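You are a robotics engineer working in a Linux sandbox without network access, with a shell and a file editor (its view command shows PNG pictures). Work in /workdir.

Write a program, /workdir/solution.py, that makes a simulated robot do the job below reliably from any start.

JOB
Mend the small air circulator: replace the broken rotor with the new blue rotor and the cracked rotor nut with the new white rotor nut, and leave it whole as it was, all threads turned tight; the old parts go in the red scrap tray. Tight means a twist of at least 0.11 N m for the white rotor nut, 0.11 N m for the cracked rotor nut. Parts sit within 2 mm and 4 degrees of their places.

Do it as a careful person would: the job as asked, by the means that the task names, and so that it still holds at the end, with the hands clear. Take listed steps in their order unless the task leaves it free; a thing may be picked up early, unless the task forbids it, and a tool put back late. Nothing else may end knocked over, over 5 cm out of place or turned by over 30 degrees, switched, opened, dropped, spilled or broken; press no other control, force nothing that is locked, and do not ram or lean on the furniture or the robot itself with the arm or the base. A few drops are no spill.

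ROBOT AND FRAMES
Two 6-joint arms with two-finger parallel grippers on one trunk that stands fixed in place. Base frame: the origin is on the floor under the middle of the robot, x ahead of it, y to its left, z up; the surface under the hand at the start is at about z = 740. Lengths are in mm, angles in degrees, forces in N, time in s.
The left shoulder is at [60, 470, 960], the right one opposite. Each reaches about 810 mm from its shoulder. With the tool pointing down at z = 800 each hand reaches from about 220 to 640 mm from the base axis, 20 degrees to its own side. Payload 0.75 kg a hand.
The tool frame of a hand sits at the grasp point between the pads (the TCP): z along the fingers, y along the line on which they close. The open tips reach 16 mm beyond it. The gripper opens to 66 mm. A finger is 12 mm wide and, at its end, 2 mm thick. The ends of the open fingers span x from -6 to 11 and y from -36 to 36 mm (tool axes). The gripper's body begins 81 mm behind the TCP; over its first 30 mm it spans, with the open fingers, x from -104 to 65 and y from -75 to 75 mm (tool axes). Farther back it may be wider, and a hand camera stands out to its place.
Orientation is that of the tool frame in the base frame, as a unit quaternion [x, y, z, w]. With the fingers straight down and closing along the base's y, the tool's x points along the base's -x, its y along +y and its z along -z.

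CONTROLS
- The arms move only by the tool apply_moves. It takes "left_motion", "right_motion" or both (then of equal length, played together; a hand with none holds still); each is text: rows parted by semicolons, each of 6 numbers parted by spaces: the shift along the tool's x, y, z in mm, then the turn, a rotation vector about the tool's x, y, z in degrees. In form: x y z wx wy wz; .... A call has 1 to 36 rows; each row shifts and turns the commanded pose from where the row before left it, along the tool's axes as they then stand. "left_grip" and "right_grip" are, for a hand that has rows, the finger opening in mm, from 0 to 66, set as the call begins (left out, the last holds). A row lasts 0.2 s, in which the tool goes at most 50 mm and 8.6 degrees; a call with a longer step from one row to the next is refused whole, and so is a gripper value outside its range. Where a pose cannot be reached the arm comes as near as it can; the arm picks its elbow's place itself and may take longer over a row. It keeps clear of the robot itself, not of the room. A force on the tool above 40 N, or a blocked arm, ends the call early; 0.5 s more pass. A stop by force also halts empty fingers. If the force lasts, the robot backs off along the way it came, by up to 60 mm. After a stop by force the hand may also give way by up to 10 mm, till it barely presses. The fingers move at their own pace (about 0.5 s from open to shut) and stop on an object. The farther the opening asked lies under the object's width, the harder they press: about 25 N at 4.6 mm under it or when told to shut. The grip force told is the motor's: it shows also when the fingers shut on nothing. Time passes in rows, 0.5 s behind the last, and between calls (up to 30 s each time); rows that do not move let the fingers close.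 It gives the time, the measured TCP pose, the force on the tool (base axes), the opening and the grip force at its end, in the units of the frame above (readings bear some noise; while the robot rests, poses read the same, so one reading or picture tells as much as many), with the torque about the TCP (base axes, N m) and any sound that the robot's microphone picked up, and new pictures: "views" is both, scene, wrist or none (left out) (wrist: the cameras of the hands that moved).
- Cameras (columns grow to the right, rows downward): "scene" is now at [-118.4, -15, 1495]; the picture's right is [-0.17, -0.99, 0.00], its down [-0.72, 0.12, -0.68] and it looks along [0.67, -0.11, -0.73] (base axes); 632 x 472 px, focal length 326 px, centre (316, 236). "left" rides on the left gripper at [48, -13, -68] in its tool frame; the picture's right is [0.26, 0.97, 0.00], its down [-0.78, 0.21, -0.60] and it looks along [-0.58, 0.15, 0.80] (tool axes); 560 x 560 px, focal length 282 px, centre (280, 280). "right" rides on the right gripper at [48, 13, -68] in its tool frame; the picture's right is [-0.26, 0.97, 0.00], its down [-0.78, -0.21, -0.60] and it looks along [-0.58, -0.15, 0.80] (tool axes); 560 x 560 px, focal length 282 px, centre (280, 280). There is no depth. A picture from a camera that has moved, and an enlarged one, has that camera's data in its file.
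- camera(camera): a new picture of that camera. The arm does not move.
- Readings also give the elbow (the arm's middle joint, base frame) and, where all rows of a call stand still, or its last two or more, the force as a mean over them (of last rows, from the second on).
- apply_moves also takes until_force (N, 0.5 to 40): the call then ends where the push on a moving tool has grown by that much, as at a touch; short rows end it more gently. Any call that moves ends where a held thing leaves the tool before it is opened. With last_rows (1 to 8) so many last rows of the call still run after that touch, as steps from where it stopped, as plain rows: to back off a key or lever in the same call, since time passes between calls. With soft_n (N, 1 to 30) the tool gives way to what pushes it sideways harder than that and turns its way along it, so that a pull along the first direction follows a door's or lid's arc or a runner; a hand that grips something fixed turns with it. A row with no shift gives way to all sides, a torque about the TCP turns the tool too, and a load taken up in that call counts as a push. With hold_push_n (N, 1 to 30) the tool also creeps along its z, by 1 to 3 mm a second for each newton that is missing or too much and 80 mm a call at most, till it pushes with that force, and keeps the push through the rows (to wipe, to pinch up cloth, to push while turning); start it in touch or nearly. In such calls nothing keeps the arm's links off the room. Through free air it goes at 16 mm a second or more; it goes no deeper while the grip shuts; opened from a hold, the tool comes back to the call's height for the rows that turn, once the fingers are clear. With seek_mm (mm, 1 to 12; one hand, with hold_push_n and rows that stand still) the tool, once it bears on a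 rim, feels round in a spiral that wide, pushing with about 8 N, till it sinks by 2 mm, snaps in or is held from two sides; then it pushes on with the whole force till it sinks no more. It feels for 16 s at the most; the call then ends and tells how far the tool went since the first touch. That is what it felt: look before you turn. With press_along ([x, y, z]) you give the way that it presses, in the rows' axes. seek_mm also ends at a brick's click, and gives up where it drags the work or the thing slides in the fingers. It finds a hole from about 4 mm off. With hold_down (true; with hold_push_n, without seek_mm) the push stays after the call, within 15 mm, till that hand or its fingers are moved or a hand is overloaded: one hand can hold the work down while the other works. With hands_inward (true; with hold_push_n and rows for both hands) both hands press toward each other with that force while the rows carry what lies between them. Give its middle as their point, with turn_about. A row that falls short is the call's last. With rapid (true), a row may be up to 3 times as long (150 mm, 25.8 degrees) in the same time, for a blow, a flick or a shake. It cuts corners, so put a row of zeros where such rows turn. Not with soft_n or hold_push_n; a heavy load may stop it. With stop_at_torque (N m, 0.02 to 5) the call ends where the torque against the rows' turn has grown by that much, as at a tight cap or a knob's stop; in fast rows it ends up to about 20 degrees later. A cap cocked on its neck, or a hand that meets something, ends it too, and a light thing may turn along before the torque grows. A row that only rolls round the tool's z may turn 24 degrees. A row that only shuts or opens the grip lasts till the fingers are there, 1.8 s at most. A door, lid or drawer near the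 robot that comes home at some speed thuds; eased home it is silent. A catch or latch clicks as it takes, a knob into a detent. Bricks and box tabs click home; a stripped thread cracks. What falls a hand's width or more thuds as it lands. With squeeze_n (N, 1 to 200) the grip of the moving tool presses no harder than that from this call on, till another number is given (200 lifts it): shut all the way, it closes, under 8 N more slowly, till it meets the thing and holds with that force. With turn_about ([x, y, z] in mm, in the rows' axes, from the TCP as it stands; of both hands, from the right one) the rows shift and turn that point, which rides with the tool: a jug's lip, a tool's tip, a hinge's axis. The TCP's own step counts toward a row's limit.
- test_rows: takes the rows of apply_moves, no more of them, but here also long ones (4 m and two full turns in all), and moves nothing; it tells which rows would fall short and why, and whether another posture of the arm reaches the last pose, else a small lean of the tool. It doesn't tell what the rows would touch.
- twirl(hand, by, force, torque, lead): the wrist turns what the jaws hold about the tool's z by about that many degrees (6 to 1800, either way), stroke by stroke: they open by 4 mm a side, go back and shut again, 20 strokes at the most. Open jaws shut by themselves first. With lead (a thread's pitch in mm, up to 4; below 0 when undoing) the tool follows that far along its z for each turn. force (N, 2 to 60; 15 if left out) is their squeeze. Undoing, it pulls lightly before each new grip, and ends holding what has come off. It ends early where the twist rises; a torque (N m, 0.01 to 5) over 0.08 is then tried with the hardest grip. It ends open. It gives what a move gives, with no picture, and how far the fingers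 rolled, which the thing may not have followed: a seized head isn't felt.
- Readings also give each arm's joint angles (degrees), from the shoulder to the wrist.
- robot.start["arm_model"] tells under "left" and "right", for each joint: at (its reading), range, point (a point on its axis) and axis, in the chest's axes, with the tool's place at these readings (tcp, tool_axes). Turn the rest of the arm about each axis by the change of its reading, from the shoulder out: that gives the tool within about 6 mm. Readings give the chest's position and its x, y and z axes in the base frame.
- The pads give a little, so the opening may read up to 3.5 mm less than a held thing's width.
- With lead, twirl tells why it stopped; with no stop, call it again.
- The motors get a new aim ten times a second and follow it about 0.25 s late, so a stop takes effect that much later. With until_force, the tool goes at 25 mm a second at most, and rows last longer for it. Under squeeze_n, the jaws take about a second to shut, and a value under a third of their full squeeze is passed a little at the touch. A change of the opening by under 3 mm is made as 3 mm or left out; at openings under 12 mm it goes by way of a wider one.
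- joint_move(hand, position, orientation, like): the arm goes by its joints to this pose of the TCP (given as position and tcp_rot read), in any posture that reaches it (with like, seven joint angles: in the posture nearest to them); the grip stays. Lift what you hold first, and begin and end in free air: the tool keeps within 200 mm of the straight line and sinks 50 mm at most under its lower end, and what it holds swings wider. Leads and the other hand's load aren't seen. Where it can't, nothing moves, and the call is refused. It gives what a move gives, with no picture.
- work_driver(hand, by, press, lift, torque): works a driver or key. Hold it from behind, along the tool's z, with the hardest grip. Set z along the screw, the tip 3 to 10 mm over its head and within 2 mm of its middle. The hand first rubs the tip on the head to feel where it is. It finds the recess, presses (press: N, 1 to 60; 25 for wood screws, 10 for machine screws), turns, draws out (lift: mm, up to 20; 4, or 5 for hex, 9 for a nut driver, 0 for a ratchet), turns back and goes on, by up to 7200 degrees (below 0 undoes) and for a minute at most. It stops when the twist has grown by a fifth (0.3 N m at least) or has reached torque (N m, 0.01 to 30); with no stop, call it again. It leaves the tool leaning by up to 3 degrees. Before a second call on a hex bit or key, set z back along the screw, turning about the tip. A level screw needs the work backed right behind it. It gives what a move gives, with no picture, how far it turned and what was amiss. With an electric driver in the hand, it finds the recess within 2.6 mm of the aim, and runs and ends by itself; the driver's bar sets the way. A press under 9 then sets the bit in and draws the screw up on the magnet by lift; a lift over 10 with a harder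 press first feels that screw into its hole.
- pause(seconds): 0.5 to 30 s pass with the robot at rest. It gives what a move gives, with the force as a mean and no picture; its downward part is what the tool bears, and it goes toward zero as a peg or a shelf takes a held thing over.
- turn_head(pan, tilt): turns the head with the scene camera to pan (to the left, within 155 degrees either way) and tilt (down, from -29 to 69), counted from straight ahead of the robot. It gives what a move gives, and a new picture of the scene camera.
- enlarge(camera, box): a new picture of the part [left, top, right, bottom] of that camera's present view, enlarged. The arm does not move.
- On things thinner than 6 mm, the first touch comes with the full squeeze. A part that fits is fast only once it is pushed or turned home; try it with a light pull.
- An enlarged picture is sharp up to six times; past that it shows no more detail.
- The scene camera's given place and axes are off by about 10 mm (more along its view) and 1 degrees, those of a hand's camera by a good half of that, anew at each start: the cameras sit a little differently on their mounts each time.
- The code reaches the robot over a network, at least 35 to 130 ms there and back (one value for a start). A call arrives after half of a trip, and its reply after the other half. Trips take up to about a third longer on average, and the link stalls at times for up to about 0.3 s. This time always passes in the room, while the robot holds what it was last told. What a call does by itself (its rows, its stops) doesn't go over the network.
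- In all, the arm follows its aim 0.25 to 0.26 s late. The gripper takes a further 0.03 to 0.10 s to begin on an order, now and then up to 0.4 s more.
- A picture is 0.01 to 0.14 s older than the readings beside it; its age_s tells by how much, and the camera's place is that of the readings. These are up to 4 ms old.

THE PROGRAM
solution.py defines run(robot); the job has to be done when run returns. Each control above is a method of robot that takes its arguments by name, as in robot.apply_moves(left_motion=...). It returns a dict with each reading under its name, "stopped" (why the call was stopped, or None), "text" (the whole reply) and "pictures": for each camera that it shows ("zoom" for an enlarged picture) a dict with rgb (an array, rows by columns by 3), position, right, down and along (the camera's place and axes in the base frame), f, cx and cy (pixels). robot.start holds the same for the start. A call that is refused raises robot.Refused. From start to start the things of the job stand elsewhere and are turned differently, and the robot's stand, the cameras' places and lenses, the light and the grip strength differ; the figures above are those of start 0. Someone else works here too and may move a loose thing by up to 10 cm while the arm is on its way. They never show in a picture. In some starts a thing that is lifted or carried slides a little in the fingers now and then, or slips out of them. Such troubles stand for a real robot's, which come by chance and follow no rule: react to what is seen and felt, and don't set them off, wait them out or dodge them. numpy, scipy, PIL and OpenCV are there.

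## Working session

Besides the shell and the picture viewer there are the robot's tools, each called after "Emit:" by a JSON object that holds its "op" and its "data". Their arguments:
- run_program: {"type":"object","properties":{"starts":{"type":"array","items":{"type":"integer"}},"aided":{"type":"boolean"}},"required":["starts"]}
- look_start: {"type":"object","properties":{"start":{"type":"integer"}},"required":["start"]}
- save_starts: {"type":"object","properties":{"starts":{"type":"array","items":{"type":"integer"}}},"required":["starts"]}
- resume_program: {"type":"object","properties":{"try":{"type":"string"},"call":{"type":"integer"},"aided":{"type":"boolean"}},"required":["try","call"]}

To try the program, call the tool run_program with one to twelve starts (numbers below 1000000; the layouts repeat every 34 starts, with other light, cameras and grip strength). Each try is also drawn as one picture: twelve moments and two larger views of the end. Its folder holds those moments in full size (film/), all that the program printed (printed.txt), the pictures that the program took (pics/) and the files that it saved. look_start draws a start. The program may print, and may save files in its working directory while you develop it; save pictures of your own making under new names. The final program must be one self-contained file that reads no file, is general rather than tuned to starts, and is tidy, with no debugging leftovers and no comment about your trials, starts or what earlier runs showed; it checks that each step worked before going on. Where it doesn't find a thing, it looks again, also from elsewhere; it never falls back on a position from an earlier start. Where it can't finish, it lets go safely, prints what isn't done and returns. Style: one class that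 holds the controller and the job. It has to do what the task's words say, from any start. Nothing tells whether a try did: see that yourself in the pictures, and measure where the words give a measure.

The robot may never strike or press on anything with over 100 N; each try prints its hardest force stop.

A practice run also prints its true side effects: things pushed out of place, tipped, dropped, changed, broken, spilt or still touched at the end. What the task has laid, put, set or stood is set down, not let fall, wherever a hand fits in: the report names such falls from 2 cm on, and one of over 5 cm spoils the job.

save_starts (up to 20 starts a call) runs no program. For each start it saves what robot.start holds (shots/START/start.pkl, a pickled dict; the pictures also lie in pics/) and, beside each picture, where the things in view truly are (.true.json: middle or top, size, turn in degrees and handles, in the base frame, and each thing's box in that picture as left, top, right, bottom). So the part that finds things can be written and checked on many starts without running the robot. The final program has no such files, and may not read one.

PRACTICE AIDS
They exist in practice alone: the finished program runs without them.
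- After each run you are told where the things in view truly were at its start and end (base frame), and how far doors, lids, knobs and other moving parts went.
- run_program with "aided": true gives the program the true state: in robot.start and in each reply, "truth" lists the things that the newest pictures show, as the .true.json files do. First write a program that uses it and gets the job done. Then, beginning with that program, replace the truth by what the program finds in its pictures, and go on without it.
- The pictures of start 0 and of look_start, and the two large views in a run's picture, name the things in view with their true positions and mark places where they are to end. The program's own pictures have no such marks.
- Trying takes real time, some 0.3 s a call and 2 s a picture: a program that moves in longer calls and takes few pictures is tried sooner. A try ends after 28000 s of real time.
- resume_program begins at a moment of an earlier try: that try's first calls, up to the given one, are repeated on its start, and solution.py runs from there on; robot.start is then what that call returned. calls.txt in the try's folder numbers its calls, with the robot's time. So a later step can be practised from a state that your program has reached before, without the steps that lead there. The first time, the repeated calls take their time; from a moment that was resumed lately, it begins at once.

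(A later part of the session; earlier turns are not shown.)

```bash
cd /workdir && cat src/head.py && sed -n 1,400p src/job.py
```

```text
"""Mend the small air circulator: exchange its rotor and rotor nut, and close it again.

Places are given in the work frame: its origin is on the parts board under the fan's
shaft, its axes run along the board's edges. Each arm is calibrated against the fan
with its own camera, and every part is measured in the hand before it is fitted.
"""
from contextlib import suppress
from functools import partial
from types import SimpleNamespace

import cv2
import numpy as np
from numpy.linalg import inv, norm
from scipy.spatial.transform import Rotation

# The arms: the six joints in use, their friction and sag (degrees) and stiffness (N mm / degree).
JOINTS = [0, 1, 3, 4, 5, 6]
FRICTION = np.array([0.25, 0.55, 0.55, 0.1, 0.15, 0.25])
SAG = np.array([0, -0.92, -0.6, 0, 0, 0])
SAG_PER_REACH = np.array([0, -0.0027, -0.0005, 0, 0, 0])
STIFFNESS = np.array([750, 4600, 3950, 180, 650, 180])
# Calibration: the camera on the hand (6), the joint offsets (6) and the arm's mount (6).
FIT_SPREAD = np.array([6, 6, 6, 0.7, 0.7, 0.7, 1, 1, 1, 3, 3, 3, 18, 18, 8, 1, 1, 1])
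VIEW_NOISE = np.array([0.2, 0.2, 0.2, 0.06, 0.06, 0.06])
BOARD_HEIGHT = 749
HOVER = 35
UP = np.array([0.0, 0.0, 1.0])

# Colours, as weights on the white-balanced red, green and blue, and on the redness regardless of shade.
WHITE = np.array([1, 1, 1, 0]) / 3
DARK = -WHITE
ORANGE = np.array([1.0, 0, -1, 0])
BLUE = -ORANGE
TEAL = np.array([-1.0, 1, 0, 0])
YELLOW = np.array([0, 1.0, -1, 0])
RED = np.array([0, 0, 0, 1.0])
ANY = np.zeros(4)

# The hand, in the tool's frame: one finger's edges and hull (from its pad), and corners of the body.
FINGER_EDGES = np.array([[[8.35, 1.18, 15.88], [13.77, 11.19, -9.43]],
                         [[5.95, 0.35, 16.42], [-1.98, 0.12, 15.69]],
                         [[-1.5, 0.16, 15.85], [-15.85, 3.72, -27.81]]])
FINGERTIP = np.array([3.0, 0, 16])
FINGER_HULL = np.array([[-3, -0.3, 17.5], [9.5, -0.3, 17.5], [10, 4, 17.5], [-24, 4, -50], [27, 6, -50],
                        [27, 55, -45], [-24, 55, -45]])
FINGER_CORNERS = np.array([[11, 3, 16], [-6, 3, 16], [14, 12, -10], [20, 25, -35], [-18, 25, -35]])
BODY_CORNERS = np.array([[x, y, -81] for x in (-30, -10, 10, 30) for y in (35, 55, 75)]
                        + [[x, y, z] for x in (-65, -85, -106) for y in (8, 25) for z in (-81, -110, -140)]
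                        + [[x, y, z] for x in (-50, 0, 50) for y in (0, 50) for z in (-130, -180, -230)])
CAMERA_CORNERS = np.array([[x, y, z] for x in (-11, 11) for y in (-11, 11) for z in (0, -18)])

# The work place. Bulk is given as upright cylinders: x, y, radius, top.
BOARD = np.array([[-183.8, -308.8], [143.8, 438.8]])
HOLDERS = np.array([[-130.0, -185, 0], [-130, -245, 0]])
TRAY, TRAY_FLOOR = (129, 80), 4
TABLE_LEVEL, WALL = -9, -590
GUARD_RESTS = np.array([[x, -420.0, TABLE_LEVEL] for x in (-20, -100, 90)])
GUARD_GATE = np.array([-10.0, -230, 30])
LUGS = np.array([[0.0, -92, 0], [0, 92, 0]])
FAN_FOOT, RIM_GRIP = 58, np.array([-78.5, 0, 97])
FAN_BULK = np.array([[0, 0, 83, 101], [0, -92, 12, 108], [0, 92, 12, 108], [-90, 0, 12, 99], [90, 0, 12, 99]])

THREAD_PITCH, THREAD_LENGTH, TIGHT = 1.0, 6.1, 0.11
STROKE = 135
FINE_STEP = 0.8
# The hand's heading from the guard's, at which its camera sees both pins.
GUARD_HEADING = 4
# The hand's greatest lean from a pin's axis at which the pin goes into its lug, and the heading
# from the arm's bearing at which a lying pin can be gripped so with the wrist well bent.
PIN_LEAN, PIN_HEADING = 40, 95

# Outlooks for calibrating: the place looked at, heading from the arm's bearing, lean, distance.
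RIGHT_OUTLOOKS = [(60 * UP, 0, 20, 200), (60 * UP, 70, 20, 150), (60 * UP, -70, 20, 150),
                  (136 * UP, -70, 5, 55), (136 * UP, 70, 5, 55), (136 * UP, 0, 30, 55),
                  (HOLDERS[1], 0, 5, 55), (HOLDERS[1], 70, 0, 55), (HOLDERS[1], -70, 0, 55)]
LEFT_OUTLOOKS = [(np.array([-60, 100, 60.0]), 0, 20, 200), (60 * UP, 0, 35, 200),
                 (np.array([-60, 100, 60.0]), 40, 15, 150), (136 * UP, 0, 45, 60)]

# Turned parts, as (radius, height) over their foot, and the corners of one rotor blade.
PIN = [(1.56, 0), (2.82, 2.1), (2.82, 11), (7, 11), (7, 21.3), (8.5, 21.3), (8.5, 23), (5, 24.5)]
NUT = [(12.6, 0), (12.6, 12.9), (10, 16.3), (4, 17.8)]
BLADE = np.array([[u, v, 9.1 + 0.33 * v] for u, v in
                  [(24, -10.1), (46.3, -18.6), (60, -10.75), (62.5, 7.7), (51, 22.3), (24, 12.2)]])


def frame(position=(0, 0, 0), rotation=np.eye(3)):
    pose = np.eye(4)
    pose[:3, :3] = rotation
    pose[:3, 3] = position
    return pose


def spin(degrees):
    return cv2.Rodrigues(np.radians(np.asarray(degrees, float)))[0]


def nudge(step):
    """The pose for a shift in mm and a rotation vector in degrees."""
    return frame(step[:3], spin(step[3:6]))


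def step_of(pose):
    return np.r_[pose[:3, 3], Rotation.from_matrix(pose[:3, :3]).as_rotvec(degrees=True)]


def carry(pose, points):
    return np.asarray(points, float) @ pose[:3, :3].T + pose[:3, 3]


def bearing(vector):
    return np.degrees(np.arctan2(vector[1], vector[0]))


def along(heading):
    return np.array([np.cos(np.radians(heading)), np.sin(np.radians(heading)), 0])


def aim(position, heading, lean=0):
    """A tool pose with the fingers down, leaning and looking toward the heading."""
    return frame(position, spin([0, 0, heading]) @ spin([0, -lean, 0]) @ np.diag([-1.0, 1, -1]))


def shifted(pose, shift):
    return frame(shift) @ pose


def upright(place, turn=0):
    return frame(place, spin(turn * UP))


def turn_of(pose):
    return bearing(pose[:3, 0])


def tilt_of(pose):
    return np.degrees(np.arctan2(norm(pose[:2, 2]), pose[2, 2]))


def wrapped(angle):
    return (angle + 180) % 360 - 180


def mirrored(points):
    return np.vstack([points, points * [1, -1, 1]])


def slopes(function, x):
    """The value of a function and its numerical Jacobian."""
    value = function(x)
    return value, np.array([(function(x + 1e-3 * unit) - value) / 1e-3 for unit in np.eye(len(x))]).T


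def contrast(inner, outer, colours):
    """By how much the inner samples have more of these colours; for ANY, by how much they differ at all."""
    change = inner - outer
    return np.where(colours.any(-1), (change * colours).sum(-1), norm(change * (1.7 * WHITE + 1.5 * RED), axis=-1))


# An outline has one row for each edge point: place, tangent, outward direction, colour inside.
def ring(centre, radius, colour, count=32):
    angles = np.arange(count) * 2 * np.pi / count
    out = np.c_[np.cos(angles), np.sin(angles), np.zeros(count)]
    return np.c_[centre + radius * out, np.cross(UP, out), out, np.tile(colour, (count, 1))]


def edge(start, end, out, colour, count):
    start, end = np.asarray(start, float), np.asarray(end, float)
    places = start + np.outer((np.arange(count) + 0.5) / count, end - start)
    return np.c_[places, np.tile(np.r_[(end - start) / norm(end - start), out, colour], (count, 1))]


def rectangle(centre, halves, colour, count):
    rows = []
    for k in range(4):
        out = along(90 * k)
        middle, side = centre + out * halves[k % 2], np.cross(UP, out) * halves[1 - k % 2] * 0.82
        rows.append(edge(middle - side, middle + side, out, colour, count))
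    return np.vstack(rows)


def placed(pose, outline):
    rotation = pose[:3, :3].T
    return np.c_[carry(pose, outline[:, :3]), outline[:, 3:6] @ rotation, outline[:, 6:9] @ rotation, outline[:, 9:]]


def far_side(outline, eye):
    return outline[((outline[:, :3] - eye) * outline[:, 6:9]).sum(1) > 0]


def silhouette(profile, colour, eye):
    """The outline of a turned part as seen from the eye."""
    profile = np.array(profile, float)
    rows = [ring(UP * height, radius, colour, int(16 + 2 * radius)) for radius, height in profile]
    for (r0, z0), (r1, z1) in zip(profile, profile[1:]):
        cosine = (r0 + (r1 - r0) * (eye[2] - z0) / max(z1 - z0, 1e-3)) / max(norm(eye[:2]), 1e-3)
        for side in (1, -1) if z1 - z0 > 2 and abs(cosine) < 0.98 else ():
            out = along(bearing(eye) + side * np.degrees(np.arccos(cosine)))
            rows.append(edge(out * r0 + UP * z0, out * r1 + UP * z1, out, colour, int(z1 - z0)))
    rows = np.vstack(rows)
    rays = rows[:, :3] - eye
    passing = rows[:, None, :3] + (rays / norm(rays, axis=1)[:, None])[:, None] * np.arange(-30, 30, 0.25)[:, None]
    solid = np.interp(passing[..., 2], profile[:, 1], profile[:, 0], 0, 0)
    return rows[(norm(passing[..., :2], axis=2) > solid - 0.03).all(1)]


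def rotor_outline(colour, eye):
    """Five blades, less what the hub hides of them, and the bore."""
    blade = np.vstack([edge(a, b, np.cross(b - a, UP) / norm(b - a), colour, int(norm(b - a) / 3.5))
                       for a, b in zip(BLADE, BLADE[1:])])
    rows = np.vstack([placed(upright(0, 72 * k), blade) for k in range(5)])
    rays = rows[:, :3] - eye
    rows = rows[norm(eye[:2] + rays[:, :2] * (28 - eye[2]) / rays[:, 2:], axis=1) > 19]
    return np.vstack([rows, ring(28 * UP, 3.05, DARK - 0.5 * colour, 24)])


def rim_outline(height, bore, reach=101):
    """The outer edge of the fan's or the guard's rim, with the ends and holes of both lugs."""
    rim = ring(height * UP, 82, WHITE, 120)
    rows = [rim[np.abs(rim[:, 0]) > 14]]
    for lug in LUGS:
        end = lug * reach / 92 + height * UP
        rows += [ring(lug + height * UP, bore, DARK, 20), edge(end - [7, 0, 0], end + [7, 0, 0], lug / 92, WHITE, 5)]
    return np.vstack(rows)


def tray_outline(eye):
    """The tray's rim, which shows the same to any eye."""
    return rectangle(14 * UP, TRAY, RED, 20)


class Setback(Exception):
    """A step of the job did not work."""


class Mender:
    """The controller of both arms, and the job."""

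    def __init__(self, robot):
        self.robot = robot
        self.now = robot.start
        self.origin = np.array([0.0, 0.0, BOARD_HEIGHT])
        self.arms = [self.make_arm("left", 1), self.make_arm("right", -1)]
        self.left, self.right = self.arms
        self.greys, self.head_error, self.twists = {}, np.eye(4), []
        self.stop, self.fan_home = "", None
        self.make_parts()


    # ------------------------------------------------------------------ handling

    def approach(self, arm, part, heading, lean, roll=0):
        """Look at the part from just above, and bring the open fingers round it. Gives their pose there."""
        fitted = part.state == "fitted"
        for _ in range(3):
            place = part.pose[:3, 3]
            pose = self.grip_pose(part, place, heading, lean, roll)
            self.travel(arm, self.raised(arm, pose, pose[2, 3] + HOVER), grip=part.width + 14)
            if fitted and part not in self.pins:
                self.confirm(arm, self.rim)
            if not (part is self.guard and fitted or self.sight(arm, part, 7 if fitted else 30)):
                if part not in self.pins and (part.shaken or not fitted):
                    part.state = "fallen" if fitted or part.refuted else "missing"
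                    part.refuted.append(place[:2])
                part.shaken = True
                raise Setback("the %s isn't where it was seen" % part.name)
            if norm(part.pose[:3, 3] - place) < 10:
                break
        part.refuted.clear()
        pose = self.grip_pose(part, part.pose[:3, 3], heading, lean, roll)
        if part.level < 50 and self.clearance(arm, part, pose) < 2:
            raise Setback("there is no room for the hand at the %s" % part.name)
        self.close_in(arm, part, pose)
        return pose

    def close_in(self, arm, part, pose):
        if not (self.move(arm, pose) and self.centre(arm, self.pinch(part), carry(pose, self.pinch(part)))):
            raise Setback("the fingers met something on the way to the %s" % part.name)

    def seize(self, arm, part, pose):
        """Sink the open fingers to this pose or till they touch, and take the part: so deep, it may slide a little."""
        self.lower(arm, self.pinch(part), carry(pose, self.pinch(part)), 1)
        self.shut_on(arm, part)
        self.take_over(arm, part)

    def shut_on(self, arm, part):
        self.set_grip(arm, 0)
        if abs(arm.gap - part.width) > 3.2:
            self.set_grip(arm, part.width + 14)
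            raise Setback("the fingers didn't close on the %s" % part.name)

    def take_over(self, arm, part):
        """Note that the part now rides with the hand, midway between the pads."""
        part.in_hand = inv(self.tool(arm)) @ part.pose
        part.in_hand[1, 3] -= carry(part.in_hand, (part.grip + 5) * UP)[1]
        arm.held, part.state, part.shaken, part.taken_at = part, "held", False, self.tool(arm)

    def pick(self, arm, part, plan):
        height = part.entry + 15 if part.state == "fitted" else 15
        self.seize(arm, part, shifted(self.approach(arm, part, plan.headings[0], plan.lean), -part.room * UP))
        if part is self.guard and part.level > 50 and self.holds_fast(arm, 6):
            self.release(arm, "fitted", part.level)
            for pin in self.pins:
                pin.latched = None
            raise Setback("the guard is still held by a pin")
        self.lift(arm, height)

    def lift(self, arm, height):
        """Lift the part just taken, and draw it out if it lay under the fan's rim."""
        self.rise(arm, height)
        place, fan = arm.held.pose[:3, 3], self.bulk(arm.held)[:len(FAN_BULK)]
        overlap = (fan[:, 2] - norm(fan[:, :2] - place[:2], axis=1)).max() + arm.held.radius + 4
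        if overlap > 0 and place[2] < 20:
            self.move(arm, shifted(self.tool(arm), 1.5 * overlap * along(bearing(place[:2] - fan[0, :2]))), free=False)

    def release(self, arm, state, level):
        part, arm.held = arm.held, None
        pose = self.tool(arm) @ part.in_hand
        part.pose, part.level, part.state = upright(np.r_[pose[:2, 3], level], turn_of(pose)), level, state
        self.set_grip(arm, part.width + 14)
        self.follow_fan()
        self.rise(arm, part.height - part.grip + 10)

    def set_down(self, arm, target, heading):
        part = arm.held
        self.travel(arm, shifted(self.carry_pose(part, target, heading), 30 * UP))
        stands = (self.measure_hold(arm) or part is self.guard) and part not in self.pins
        self.move(arm, shifted(self.carry_pose(part, target, heading), -0.5 * UP), pace=10, free=False)
        self.release(arm, "loose" if stands else "fallen", target[2, 3])

    def land(self, arm, heading, offset=0):
        """Bring the held part over its seat and step it down till it is blocked. Yields its place from the mouth."""
        part = arm.held

        def over(height):
            place = self.seat_of(part) + offset + (part.entry + height) * UP
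            return self.carry_pose(part, frame(place, self.fan.pose[:3, :3]), heading)

        if part in self.pins:
            self.sight_guard()
        self.travel(arm, over(24))
        if not self.measure_hold(arm):
            raise Setback("the %s isn't seen in the fingers" % part.name)
< truncated lines 343-351 >
...)
            before, place = place, carry(self.tool(arm), foot) - mouth
            lag = max(0, lag + FINE_STEP - (before - place)[2])

    def insert(self, arm, heading):
        """Put the held part into its seat. Where it is blocked, come down anew on the likeliest untried spot."""
        part = arm.held
        spots = np.array([[x, y, 0] for x in range(-12, 13) for y in range(-12, 13)]) / 3
        odds = np.exp(-norm(spots, axis=1) ** 2 / 3.5)
        for _ in range(7):
            likeliest = spots[(np.exp(-norm(spots[:, None] - spots, axis=2) ** 4) @ odds).argmax()]
            for place in self.land(arm, heading, likeliest):
                if place[2] < -part.bite - 2.5:
                    break
            depth = -place[2]
            if part is self.new_nut and depth > -1:
                mouth = self.seat_of(part) + part.entry * UP
                depth = mouth[2] - self.lower(arm, part.in_hand[:3, 3], mouth + np.r_[place[:2], -4.5], 4)
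            if depth > part.bite or part is self.new_nut and depth > -1 and self.holds_fast(arm):
                return
            odds *= 1 - 0.85 * np.exp(-norm((spots - place)[:, :2], axis=1) ** 4)
        raise Setback("the %s doesn't go into its place" % part.name)

    def pin_depths(self):
        """How deep in their holes the pins that hang in the held guard should be."""
        guard = inv(self.fan.pose) @ self.tool(self.right) @ self.guard.in_hand
        return self.guard.seat[2] + self.guard.entry - carry(guard, LUGS)[:, 2]

    def pin_patches(self):
        """How the pins in the held guard look from the hand: the log of their brightness, on a dark ground."""
        view = self.look(self.right)
        view.pose, view.hidden = inv(self.tool(self.right) @ self.guard.in_hand) @ view.pose, 0 * view.hidden
        patches = [self.level_view(view, lug + 17 * UP, 24, 0.5) for lug in LUGS]
        return np.array([shown * (colours @ [1, 0, -1.8, 0] > 0.06) * (4 + np.log(colours[..., 0] + 0.05))
                         for colours, shown, _ in patches])

    def pins_enter(self):
        """Step the guard down till both pins are well into their holes. Tells whether they still hang as they did."""
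        hanging, checked = None, 1.3
        for _ in self.land(self.right, None):
            depths = self.pin_depths()
            if hanging is None:
                hanging = self.pin_patches()
                if not hanging.any((1, 2)).all():
                    raise Setback("a pin is missing from the guard")
            elif depths.max() > checked + 0.5:
                patches, checked = self.pin_patches(), depths.max()
                changed, covered = np.abs(patches - hanging) > 0.25, patches + hanging > 0
                if (changed.sum((1, 2)) > covered.sum((1, 2)) / 3 + 10).any():
                    break
                if depths.min() > 2.8:
                    return True
        return False

    def land_guard(self):
        """Lower the guard onto the fan. A pin left beside its hole would topple, so draw back from any such landing."""
        arm, guard = self.right, self.guard
        for _ in range(8):
            if self.pins_enter():
                foot = guard.in_hand[:3, 3]
                goal = np.r_[carry(self.tool(arm), foot)[:2], self.seat_of(guard)[2] - 2]
                self.lower(arm, foot, goal, 3)
                if self.pin_depths().min() < guard.entry - 1.5:
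                    self.rock(arm, 1.5)
                    self.lower(arm, foot, goal, 4)
                if self.pin_depths().min() > guard.bite:
                    return
        raise Setback("the guard doesn't go into its place")

    def holds_fast(self, arm, force=4):
        """Pull lightly on the held part. Tells whether it stayed; otherwise the hand is a little higher now."""
        foot = arm.held.in_hand[:3, 3]
        low = carry(self.tool(arm), foot)
        for pull in range(0, force + 1, 2):
            self.creep(arm, foot, low + 5 * UP, -pull)
            if carry(self.tool(arm), foot)[2] > low[2] + 2.8:
                return False
        self.relax(arm)
        return True

    def need(self, arm, part, places, leans=range(0, 51, 5)):
        plan = self.plan(arm, part, places, leans)
        if plan is None:
            raise Setback("the %s hand finds no way to hold the %s" % (arm.name, part.name))
        self.park(self.other(arm))
        return plan

    def carry_to(self, arm, part, place):
        """Pick the part up unless it is in the hand. Gives the heading for holding it at the place."""
        if arm.held is not part:
            plan = self.need(arm, part, [part.pose[:3, 3], place])
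            part.lean = plan.lean
            self.pick(arm, part, plan)
        return self.need(arm, part, [place], [part.lean]).headings[0]

    def bring_within_reach(self, arm, part, place, leans):
        """Have a part stand where this arm can pick it up for the place, moving it with either arm if need be."""
        if arm.held is not part and not self.plan(arm, part, [part.pose[:3, 3], place], leans):
            self.set_aside(self.way_to(part, self.handiest), part)
            self.retrieve(part)
        self.put_fan_back()

    def way_to(self, part, planner):
        """What the planner gives for a part, after the open fan has been slid out of the way if need be."""
        if not planner(part) and self.guard.state != "fitted" and part.pose[2, 3] < 30:
            place = self.place_for_fan(part, planner)
            if place is not None:
                self.fan_home = self.fan.pose[:3, 3] if self.fan_home is None else self.fan_home
                self.slide_fan(place)
        way = planner(part)
        if not way:
            raise Setback("neither hand can get at the %s" % part.name)
        return way

    def slide_fan(self, place):
        """Slide the open fan on its board by the rim, till it is seen near the place."""
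        arm = self.right
        for _ in range(3):
            self.survey()
            shift = (place - self.fan.pose[:3, 3]) * [1, 1, 0]
            if abs(shift @ along(self.azimuth(arm, place))) < 15:
                return
            self.travel(arm, shifted(self.rim_grip(), 25 * UP), grip=self.rim.width + 28)
            self.close_in(arm, self.rim, self.rim_grip())
            self.shut_on(arm, self.rim)
            start, way = self.tool(arm), along(bearing(shift)) + 0.4 * UP
            self.move(arm, shifted(start, shift), 5, False, wound=self.winding(arm, self.pinch(self.rim), 5, way))
            self.fan.pose = shifted(self.fan.pose, (self.tool(arm) - start)[:3, 3] * [1, 1, 0])
            self.let_go(self.rim)
        raise Setback("the fan doesn't slide on its board")

    def put_fan_back(self):
        if self.fan_home is not None:
            self.slide_fan(self.fan_home)
            self.fan_home = None

    def set_aside(self, arm, part):
        """Set a part down: the guard on a rest, any other where the hands reach it. A pin is laid flat."""
        if part in self.pins:
            self.hold_anyhow(part, part.lean - np.copysign(80, part.lean))
        spot = self.guard_rest() if part is self.guard else self.free_spot(arm, part)
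        heading = self.carry_to(arm, part, spot)
        if part is self.guard:
            if self.tool(arm)[1, 3] > GUARD_GATE[1]:
                self.travel(arm, self.carry_pose(part, frame(self.fan.pose[:3, 3] + GUARD_GATE), None))
            self.skim(spot)
        self.set_down(arm, frame(spot), None if part is self.guard else heading)

    def hold_anyhow(self, part, lean):
        """Have a small part set down with the hand near this lean, whichever way up that leaves it."""
        part.lean = np.clip(lean, -30, 45)
        part.in_hand = inv(self.grip_pose(self.new_nut, 0, 0, part.lean))

    def skim(self, place):
        """Beside the fan, carry the guard low: a long fall would throw its loose pins out."""
        arm, guard = self.right, self.guard
        self.rise(arm, GUARD_GATE[2] - carry(self.tool(arm), guard.in_hand[:3, 3])[2])
        self.move(arm, self.carry_pose(guard, frame(np.r_[place[:2], GUARD_GATE[2]]), None))

    # ------------------------------------------------------------------ fallen parts

    def retrieve(self, part):
        """Find a part that is missing. One that has fallen is stood up again; a pin goes back into the guard."""
        if part.state == "missing":
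            self.search(part)
        for _ in range(5):
            if part.state != "fallen" or len(part.refuted) > 6:
                break
            seen = self.examine(part)
            if part in self.pins and self.under_guard(part, seen):
                self.set_aside(self.right, self.guard)
            elif seen:
                part.state = self.state_of(part)
                if part.state == "fallen":
                    self.stand_up(part)
        if part.state == "fallen":
            raise Setback("the fallen %s %s" % (part.name, "isn't found" if part.refuted else "doesn't stand up"))

    def under_guard(self, pin, seen):
        """Whether the resting guard bars the way to a fallen pin, or may be what hides it."""
        middle = carry(inv(self.guard.pose) @ pin.pose, pin.core * UP * seen)
        return norm(middle[:2]) < 110 and middle[2] < 14 or len(pin.refuted) in (3, 5)

    def state_of(self, part):
        """What has become of a fallen part, by the pose in which it was seen."""
        place, middle = part.pose[:3, 3], carry(part.pose, part.core * UP)
        if part in (self.old_nut, self.old_rotor) and self.beside_tray(middle) < -0.8 * part.radius and middle[2] < 30:
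            return "scrapped"
        if tilt_of(part.pose) > (25 if part.radius < 20 else 3):
            return "fallen"
        if part is self.old_nut and norm((place - self.seat_of(part))[:2]) < 3:
            part.proud = np.clip(place[2] - part.seat[2], 1, THREAD_LENGTH)
            return "fitted"
        if part in self.pins and norm(place - self.seat_of(part)) < 6:
            part.shaken = False
            return "fitted"
        return "loose" if abs(place[2] - part.level) < 4 and part not in (self.guard, *self.pins) else "fallen"

    def stand_up(self, part):
        """Pick a part up however it lies. Unless it can go to its place so, set it down to be had more easily."""
        arm, part.lean, pose = self.way_to(part, self.plan_fallen)
        part.shaken = True
        self.park(self.other(arm))
        self.travel(arm, pose @ frame(-2 * HOVER * UP), grip=part.width + 14)
        self.close_in(arm, part, pose)
        self.seize(arm, part, pose)
        if part is self.guard and part.in_hand[1, 1] < 0:
            part.in_hand = part.in_hand @ upright(0, 180)
        self.lift(arm, 25)
        goes_in = part in self.pins and arm is self.right and abs(part.lean) <= PIN_LEAN
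        if goes_in and self.plan(arm, part, [self.seat_of(part)], [part.lean]):
            self.insert(arm, self.carry_to(arm, part, self.seat_of(part)))
            self.release(arm, "fitted", part.level)
        elif part.radius > 20 or part in self.pins:
            self.set_aside(arm, part)
        elif arm is self.left is self.taker(part):
            self.hold_anyhow(part, 0)
        else:
            self.hold_anyhow(part, part.lean)
            self.set_aside(arm, part)
            part.state = "fallen"

    def sight_guard(self):
        """Measure the guard on its rest from above. Gives the view."""
        arm, guard = self.right, self.guard
        self.travel(arm, self.outlook(arm, guard.pose[:3, 3], 0, 0, 150), grip=None if arm.held else 66)
        view = self.look(arm)
        if not self.locate(view, guard, 30) and not arm.held:
            guard.state = "fallen"
            raise Setback("the guard isn't seen on its rest")
        return view

    def check_pins(self):
        """See whether the guard on its rest has both pins, and put back any that toppled or fell out."""
        for _ in range(5):
            view = self.sight_guard()
            for span in (20, 7):
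                self.locate(view, self.guard, 30)
                for pin in self.pins:
                    score = self.blob_map(view, RED, self.seat_of(pin) + 20 * UP, 8, span, 1)[0].max()
                    if score > 0.1 and not pin.shaken:
                        pin.state = "fitted"
                    elif pin.state == "fitted":
                        pin.state, pin.pose = "fallen", self.guard.pose
            if all(pin.state == "fitted" for pin in self.pins):
                return
            self.retrieve(next(pin for pin in self.pins if pin.state != "fitted"))
        raise Setback("a guard pin doesn't stay in its lug")

    # ------------------------------------------------------------------ turning

    def stand_over(self, part, roll):
        """Bring the open right hand round a part on the fan's axis, as upright as the reach allows."""
        heading = self.azimuth(self.right, part.pose[:3, 3])
        part.lean = self.least_lean(part, heading, 15)
        self.park(self.left)
        self.approach(self.right, part, heading, part.lean, roll)

    def twist(self, part, roll, push=0, pace=21):
        """Roll the right hand to this angle from its arm's bearing, while it pushes down on the part."""
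        arm = self.right
        path = np.linspace(arm.q, np.r_[arm.q[:5], -roll], int(abs(roll + arm.q[5]) / pace) + 2)
        self.follow(arm, [arm.q] * (2 if push else 0) + list(path), wound=self.winding(arm, self.pinch(part), push),
                    rapid=True)
        if self.stop and "left the tool" not in self.stop:
            raise Setback("the hand was stopped at the %s" % part.name)

    def let_go(self, part):
        self.relax(self.right)
        self.set_grip(self.right, part.width + 14)

    def wrench(self, part, turn, push):
        """Turn a part on the fan's axis while pushing down on it. Gives how far the fan turned along."""
        before = turn_of(self.fan.pose)
        self.stand_over(part, -turn / 2)
        self.shut_on(self.right, part)
        self.twist(part, turn / 2, push, pace=4)
        self.let_go(part)
        self.fan.pose = self.fan.pose @ upright(0, turn / 2)
        self.survey()
        return wrapped(turn_of(self.fan.pose) - before)

    def turn_fan_back(self):
        """Turn the closed fan by the guard's hub to how it stood; should the hub slip, bear some of its weight."""
        for pull in (1, 2, 3, 4):
            turn = turn_of(self.fan.pose)
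            if abs(turn) > 12:
                self.wrench(self.guard, -turn, -pull)
        if abs(turn_of(self.fan.pose)) > 25:
            raise Setback("the fan doesn't turn back on its board")

    def swing_back(self, nut, roll):
        """Let go of the nut, turn the open hand back and centre it for the next stroke."""
        arm, point = self.right, self.pinch(nut)
        self.let_go(nut)
        self.twist(nut, roll)
        if not self.sight(arm, self.rim, 6):
```

```bash
cd /workdir && sed -n 400,776p src/job.py
```

```text
        if not self.sight(arm, self.rim, 6):
            self.confirm(arm, self.rim, 24)
        if not self.centre(arm, point, carry(self.grip_pose(nut, nut.pose[:3, 3], 0, nut.lean), point)):
            raise Setback("the hand doesn't come to rest round the %s" % nut.name)

    def follow_thread(self, nut, turn):
        nut.proud = np.clip(nut.proud + turn / 360 * THREAD_PITCH, 0, THREAD_LENGTH)
        self.follow_fan()

    def unscrew(self):
        arm, nut = self.right, self.old_nut
        self.survey()
        for push in (10, 16, 22) if nut.proud == 0 else ():
            turned = self.wrench(nut, 28, push)
            if turned < 8:
                break
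            self.wrench(nut, -turned, 0)
        self.stand_over(nut, -STROKE)
        turns = nut.proud / THREAD_PITCH
        while turns < 2 * THREAD_LENGTH / THREAD_PITCH:
            self.shut_on(arm, nut)
            self.twist(nut, STROKE, 8)
            self.follow_thread(nut, 2 * STROKE)
            turns += STROKE / 180
            if turns > THREAD_LENGTH / THREAD_PITCH + 0.3 and self.comes_off(nut):
                return
            self.swing_back(nut, -STROKE)
        raise Setback("the cracked nut doesn't come off")

    def comes_off(self, nut):
        """Lift the gripped nut a little, and keep it if the fan stays behind."""
        arm, low = self.right, self.tool(self.right)
        self.take_over(arm, nut)
        for _ in range(3):
            self.rise(arm, 9)
            if self.tool(arm)[2, 3] > low[2, 3] + 5 and self.sight(arm, self.rim, 4):
                nut.lean, nut.in_hand = 0, frame(nut.in_hand[:3, 3], aim(0, 0)[:3, :3])
                self.rise(arm, 12)
                return True
        self.move(arm, low, free=False)
        arm.held, nut.state = None, "fitted"
        return False

    def screw_on(self):
        """Run the white nut down till its twist shows it tight, and find it tight again under a new grip."""
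        arm, nut = self.right, self.new_nut
        self.survey()
        self.stand_over(nut, STROKE)
        tight = False
        for _ in range(14):
            self.shut_on(arm, nut)
            if nut.proud - STROKE / 180 * THREAD_PITCH > 0.5:
                self.turn_down(nut, STROKE, -STROKE, 21)
            else:
                was_tight = tight
                end, tight = self.feel_down(nut, 3 if tight else 10)
                if was_tight and tight and STROKE - end < 40:
                    self.let_go(nut)
                    return
            self.swing_back(nut, STROKE)
        raise Setback("the white nut doesn't get tight")

    def turn_down(self, nut, start, end, pace):
        """Turn the nut on with the fan pressed down. Gives its twist beyond the wrist's usual friction."""
        self.twist(nut, end, 10, pace)
        self.follow_thread(nut, end - start)
        self.twists.append(self.now["right_ft_torque"][2])
        return self.twists[-1] - np.median(self.twists)

    def feel_down(self, nut, step):
        """Make a stroke in short steps till the twist is high, or stays raised as the fan slips.

        Gives the last roll, and whether that happened.
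        """
        roll, raised = STROKE, 0
        start = self.tool(self.right)
        while roll - step >= -STROKE and norm((self.tool(self.right) - start)[:2, 3]) < 7:
            twist = self.turn_down(nut, roll, roll - step, 8)
            roll, raised = roll - step, raised + step if twist > TIGHT else 0
            if twist > 1.8 * TIGHT or raised > 22:
                return roll, True
            step = 3.5 if twist > 0.6 * TIGHT else min(2 * step, 10)
        return roll, False

    # ------------------------------------------------------------------ the steps

    def prepare(self):
        for arm in self.arms:
            self.park(arm)
        if not self.right.views:
            self.find_fan()
            self.calibrate(self.right, RIGHT_OUTLOOKS)
            self.park(self.right)
        if not self.left.views:
            self.calibrate(self.left, LEFT_OUTLOOKS)
        for thing in (self.new_nut, self.new_rotor, self.tray):
            self.search(thing)

    def loosen_pin(self, pin):
        """Draw a pin out of its catch, and leave it standing in the guard's lug to ride along."""
        for _ in range(3 if pin.latched is not False else 0):
            self.pry_pin(pin)
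            if not pin.latched:
                pin.latched = False
                return
        if pin.latched:
            raise Setback("the guard pin doesn't come loose")

    def pry_pin(self, pin):
        """Grip the pin with the fingertips on the lug and lean the hand back, so that they lever it out.

        That force stays within the fan, which a pull would tip.
        """
        arm, point, place, heading = self.right, self.pinch(pin), self.seat_of(pin), turn_of(self.fan.pose)
        if self.least_lean(pin, heading) > 3:
            heading += np.copysign(45, self.azimuth(arm, place) - heading)
        self.park(self.left)
        self.approach(arm, pin, heading, self.least_lean(pin, heading))
        self.set_grip(arm, pin.width + 4)
        self.lower(arm, point, np.r_[pin.pose[:2, 3], pin.level + 13], 4)
        self.shut_on(arm, pin)
        start, pivot, leaned = self.tool(arm), carry(self.tool(arm), point), 0
        for loose in (not pin.latched for _ in range(6)):
            self.lean_over(start, pivot, heading, leaned + np.array([1.3, 2.7, 4]), self.winding(arm, point, 5))
            leaned += 4
            if loose and (leaned > 12 or pin.latched is False):
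                break
        low = carry(self.tool(arm), point)
        for pull in (0, 2):
            if not pin.latched and carry(self.tool(arm), point)[2] < low[2] + 0.8:
                self.creep(arm, point, low + 2 * UP, -pull)
        self.lower(arm, point, low + 2.5 * UP, 2)
        self.relax(arm)
        self.set_grip(arm, pin.width + 10)
        if norm(carry(self.tool(arm), point)[:2] - low[:2]) > 2.5:
            self.settle(arm, point, low + 1.5 * UP, 1.5, 3)
        self.rise(arm, 20)

    def lean_over(self, start, pivot, heading, angles, wound):
        """Lean the right hand from its starting pose through these angles, about a pivot."""
        arm = self.right
        path = [self.joints_for(arm, frame(pivot, spin(along(heading - 90) * angle)) @ shifted(start, -pivot))
                for angle in angles]
        self.follow(arm, [arm.q] + [q for q in path if q is not None], wound=wound)

    def lay_guard_aside(self):
        if self.guard.state == "fitted":
            for pin in self.pins:
                self.loosen_pin(pin)
            self.survey()
            self.pins_stand()
            self.set_aside(self.right, self.guard)
        self.retrieve(self.guard)
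        self.check_pins()

    def scrap(self, part, offset):
        """Lay an old part in the tray with the left hand, and see that it is there."""
        arm = self.left
        self.retrieve(part)
        if part is self.old_nut and part.state == "fitted":
            self.unscrew()
            self.set_aside(self.right, part)
            self.retrieve(part)
        if part.state != "scrapped":
            self.bring_within_reach(arm, part, carry(self.tray.pose, offset), range(0, 36, 5))
            heading = self.carry_to(arm, part, carry(self.tray.pose, offset))
            self.travel(arm, self.raised(arm, self.carry_pose(part, self.tray.pose @ frame(offset), heading), 150))
            self.find_tray()
            self.set_down(arm, self.tray.pose @ frame(offset), heading)
            part.state = "scrapped"
        self.check_tray([part])

    def find_tray(self):
        for _ in range(2):
            view = self.overview()
            if self.locate(view, self.tray, 110):
                return view
            self.search(self.tray)
        raise Setback("the scrap tray isn't seen clearly")

    def check_tray(self, parts):
        self.park(self.left)
        view = self.find_tray()
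        for part in parts:
            score, places = self.tint_map(view, part, self.tray.pose[:3, 3], 140)
            best = np.unravel_index(score.argmax(), score.shape)
            if score[best] < 0.15 or self.beside_tray(places[best]) > -8:
                part.state = "fallen"
                raise Setback("the %s isn't seen in the tray" % part.name)

    def fit_rotor(self):
        """The rotor in the hand hides the fan, so the fan is measured first."""
        arm, rotor = self.right, self.new_rotor
        self.retrieve(rotor)
        self.bring_within_reach(arm, rotor, self.seat_of(rotor), range(0, 21, 5))
        self.survey()
        heading = self.carry_to(arm, rotor, self.seat_of(rotor))
        self.insert(arm, heading)
        self.move(arm, self.carry_pose(rotor, frame(self.seat_of(rotor)), heading), pace=6, free=False)
        self.release(arm, "fitted", rotor.seat[2])
        self.check_seat(rotor)

    def check_seat(self, part):
        """Look from above the fan whether the part sits right down in its place."""
        self.survey()
        part.shaken = not self.sight(self.right, part, 4) or norm(part.pose[:3, 3] - self.seat_of(part)) > 3
        if part.shaken:
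            raise Setback("the %s isn't seen sitting in its place" % part.name)

    def fit_nut(self):
        if self.new_nut.state != "fitted":
            self.start_nut()
        self.screw_on()
        self.check_seat(self.new_nut)

    def start_nut(self):
        arm, nut = self.right, self.new_nut
        self.retrieve(nut)
        self.bring_within_reach(arm, nut, self.seat_of(nut), range(0, 21, 5))
        heading = self.carry_to(arm, nut, self.seat_of(nut))
        for _ in range(3):
            self.insert(arm, heading)
            foot = nut.in_hand[:3, 3]
            axis = frame(carry(self.tool(arm), foot))
            turned = axis @ upright(0, -30) @ inv(axis) @ self.tool(arm)
            self.move(arm, turned, free=False, wound=self.winding(arm, foot, 6))
            if self.holds_fast(arm):
                nut.proud = THREAD_LENGTH
                self.release(arm, "fitted", nut.seat[2])
                return
        raise Setback("the white nut doesn't take the thread")

    def fit_guard(self):
        """The guard in the hand hides the fan, so the fan is measured first."""
        arm, guard = self.right, self.guard
        self.lay_guard_aside()
        self.put_fan_back()
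        self.survey()
        self.carry_to(arm, guard, self.seat_of(guard))
        self.skim(self.fan.pose[:3, 3] + GUARD_GATE)
        self.land_guard()
        self.relax(arm)
        self.release(arm, "fitted", guard.seat[2])
        self.check_seat(guard)
        if not self.pins_stand():
            raise Setback("a guard pin has toppled in its lug")

    def pins_stand(self):
        """See from above the fan, and in doubt from close by, whether both pins stand in their lugs."""
        for pin in self.pins:
            pin.shaken = not self.sight(self.right, pin, 4)
        return all([self.inspect_pin(pin) for pin in self.pins if pin.shaken])

    def fasten_guard(self):
        for _ in range(2):
            for pin in self.pins[::-1]:
                if not pin.latched:
                    self.press_pin(pin)
            self.turn_fan_back()

    def inspect_pin(self, pin):
        """Bring the open right hand over a pin, and measure it. Tells whether it stands in its lug."""
        arm = self.right
        plan = self.need(arm, pin, [self.seat_of(pin)])
        pose = aim(self.seat_of(pin) + pin.height * UP, plan.headings[0], plan.lean) @ frame(-FINGERTIP)
        self.travel(arm, self.raised(arm, pose, pose[2, 3] + 14), grip=pin.width + 14)
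        pin.shaken = not self.sight(arm, pin, 7)
        return not pin.shaken

    def press_pin(self, pin):
        """Press the pin with the shut fingertips till its catch is heard, or it bears more than any catch would."""
        arm, top, tip = self.right, self.seat_of(pin) + 24.5 * UP, FINGERTIP
        if not self.inspect_pin(pin):
            raise Setback("the guard pin isn't seen standing in its lug")
        self.set_grip(arm, 0)
        self.settle(arm, tip, pin.pose[:3, 3] + 30 * UP, 1, 5)
        for force in (8, 16, 26):
            if not pin.latched:
                height = self.lower(arm, tip, np.r_[pin.pose[:2, 3], top[2] - 4], force)
                bears = force > 20 and self.now["right_wrist_force"][2] > 15
                pin.latched = pin.latched or bears and height < top[2] + 2
        self.relax(arm)
        self.rise(arm, 20)
        if not pin.latched:
            raise Setback("the guard pin doesn't snap home")

    def check_all(self):
        """Look once more at the closed fan and the tray, and bring the hands clear."""
        for part, offset in self.scrap_places():
            if part.state != "scrapped":
                self.scrap(part, offset)
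        self.check_seat(self.guard)
        self.park(self.right)
        self.check_tray([self.old_nut, self.old_rotor])

    def scrap_places(self):
        return [(self.old_nut, [-75, 0, TRAY_FLOOR]), (self.old_rotor, [30, 0, TRAY_FLOOR])]

    def steps(self):
        return [("finding the fan and the parts", self.prepare),
                ("taking off the guard", self.lay_guard_aside),
                *[("putting the %s in the tray" % part.name, partial(self.scrap, part, offset))
                  for part, offset in self.scrap_places()],
                ("fitting the blue rotor", self.fit_rotor),
                ("screwing the white nut on tight", self.fit_nut),
                ("fitting the guard", self.fit_guard),
                ("pressing the guard pins home", self.fasten_guard),
                ("checking the work", self.check_all)]

    # ------------------------------------------------------------------ the job

    def withdraw(self):
        """Stop pressing and bring both hands clear of the work."""
        for arm in self.arms:
            if self.tool(arm)[2, 3] < 150:
                self.relax(arm)
                if not arm.held and arm.gap > 5:
                    self.set_grip(arm, min(arm.gap + 5, 66))
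                self.rise(arm, 40)
        for arm in self.arms:
            self.park(arm)

    def empty_hand(self, arm):
        """Set down what the hand holds; where no place is found for it, lay it back where it was taken."""
        part = arm.held
        for _ in range(2):
            with suppress(Setback):
                if arm.held:
                    self.set_aside(arm, part)
        if arm.held:
            self.travel(arm, self.raised(arm, part.taken_at, part.taken_at[2, 3] + HOVER))
            self.move(arm, part.taken_at, pace=6, free=False)
            self.release(arm, "fallen", part.level)

    def recover(self):
        """After a setback, draw back, empty the hands and see whether the fan still stands where it did."""
        for arm in self.arms:
            arm.sag, arm.friction = arm.sag * (SAG != 0), FRICTION
        self.withdraw()
        if self.right.views:
            before = self.fan.pose
            if self.locate(self.overview(), self.rim, 110) and norm((self.fan.pose - before)[:2, 3]) < 8:
                self.fan.pose = before
                self.follow_fan()
            for arm in self.arms:
                self.empty_hand(arm)
            if self.guard.state != "fallen":
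                self.survey()

    def attempt(self, name, step):
        for tries in range(8):
            try:
                if tries:
                    self.recover()
                step()
                return True
            except (Setback, ValueError, cv2.error) as setback:
                print("While %s: %s." % (name, setback))
        return False

    def give_up(self):
        """Set down whatever is in the hands, and bring them clear."""
        with suppress(Setback):
            self.withdraw()
        for arm in self.arms:
            for action in (self.empty_hand, self.park):
                with suppress(Setback):
                    action(arm)

    def run(self):
        steps = self.steps()
        for k, (name, step) in enumerate(steps):
            if not self.attempt(name, step):
                self.give_up()
                print("Not done: %s." % "; ".join(name for name, _ in steps[k:]))
                return
        print("The air circulator is mended.")
```

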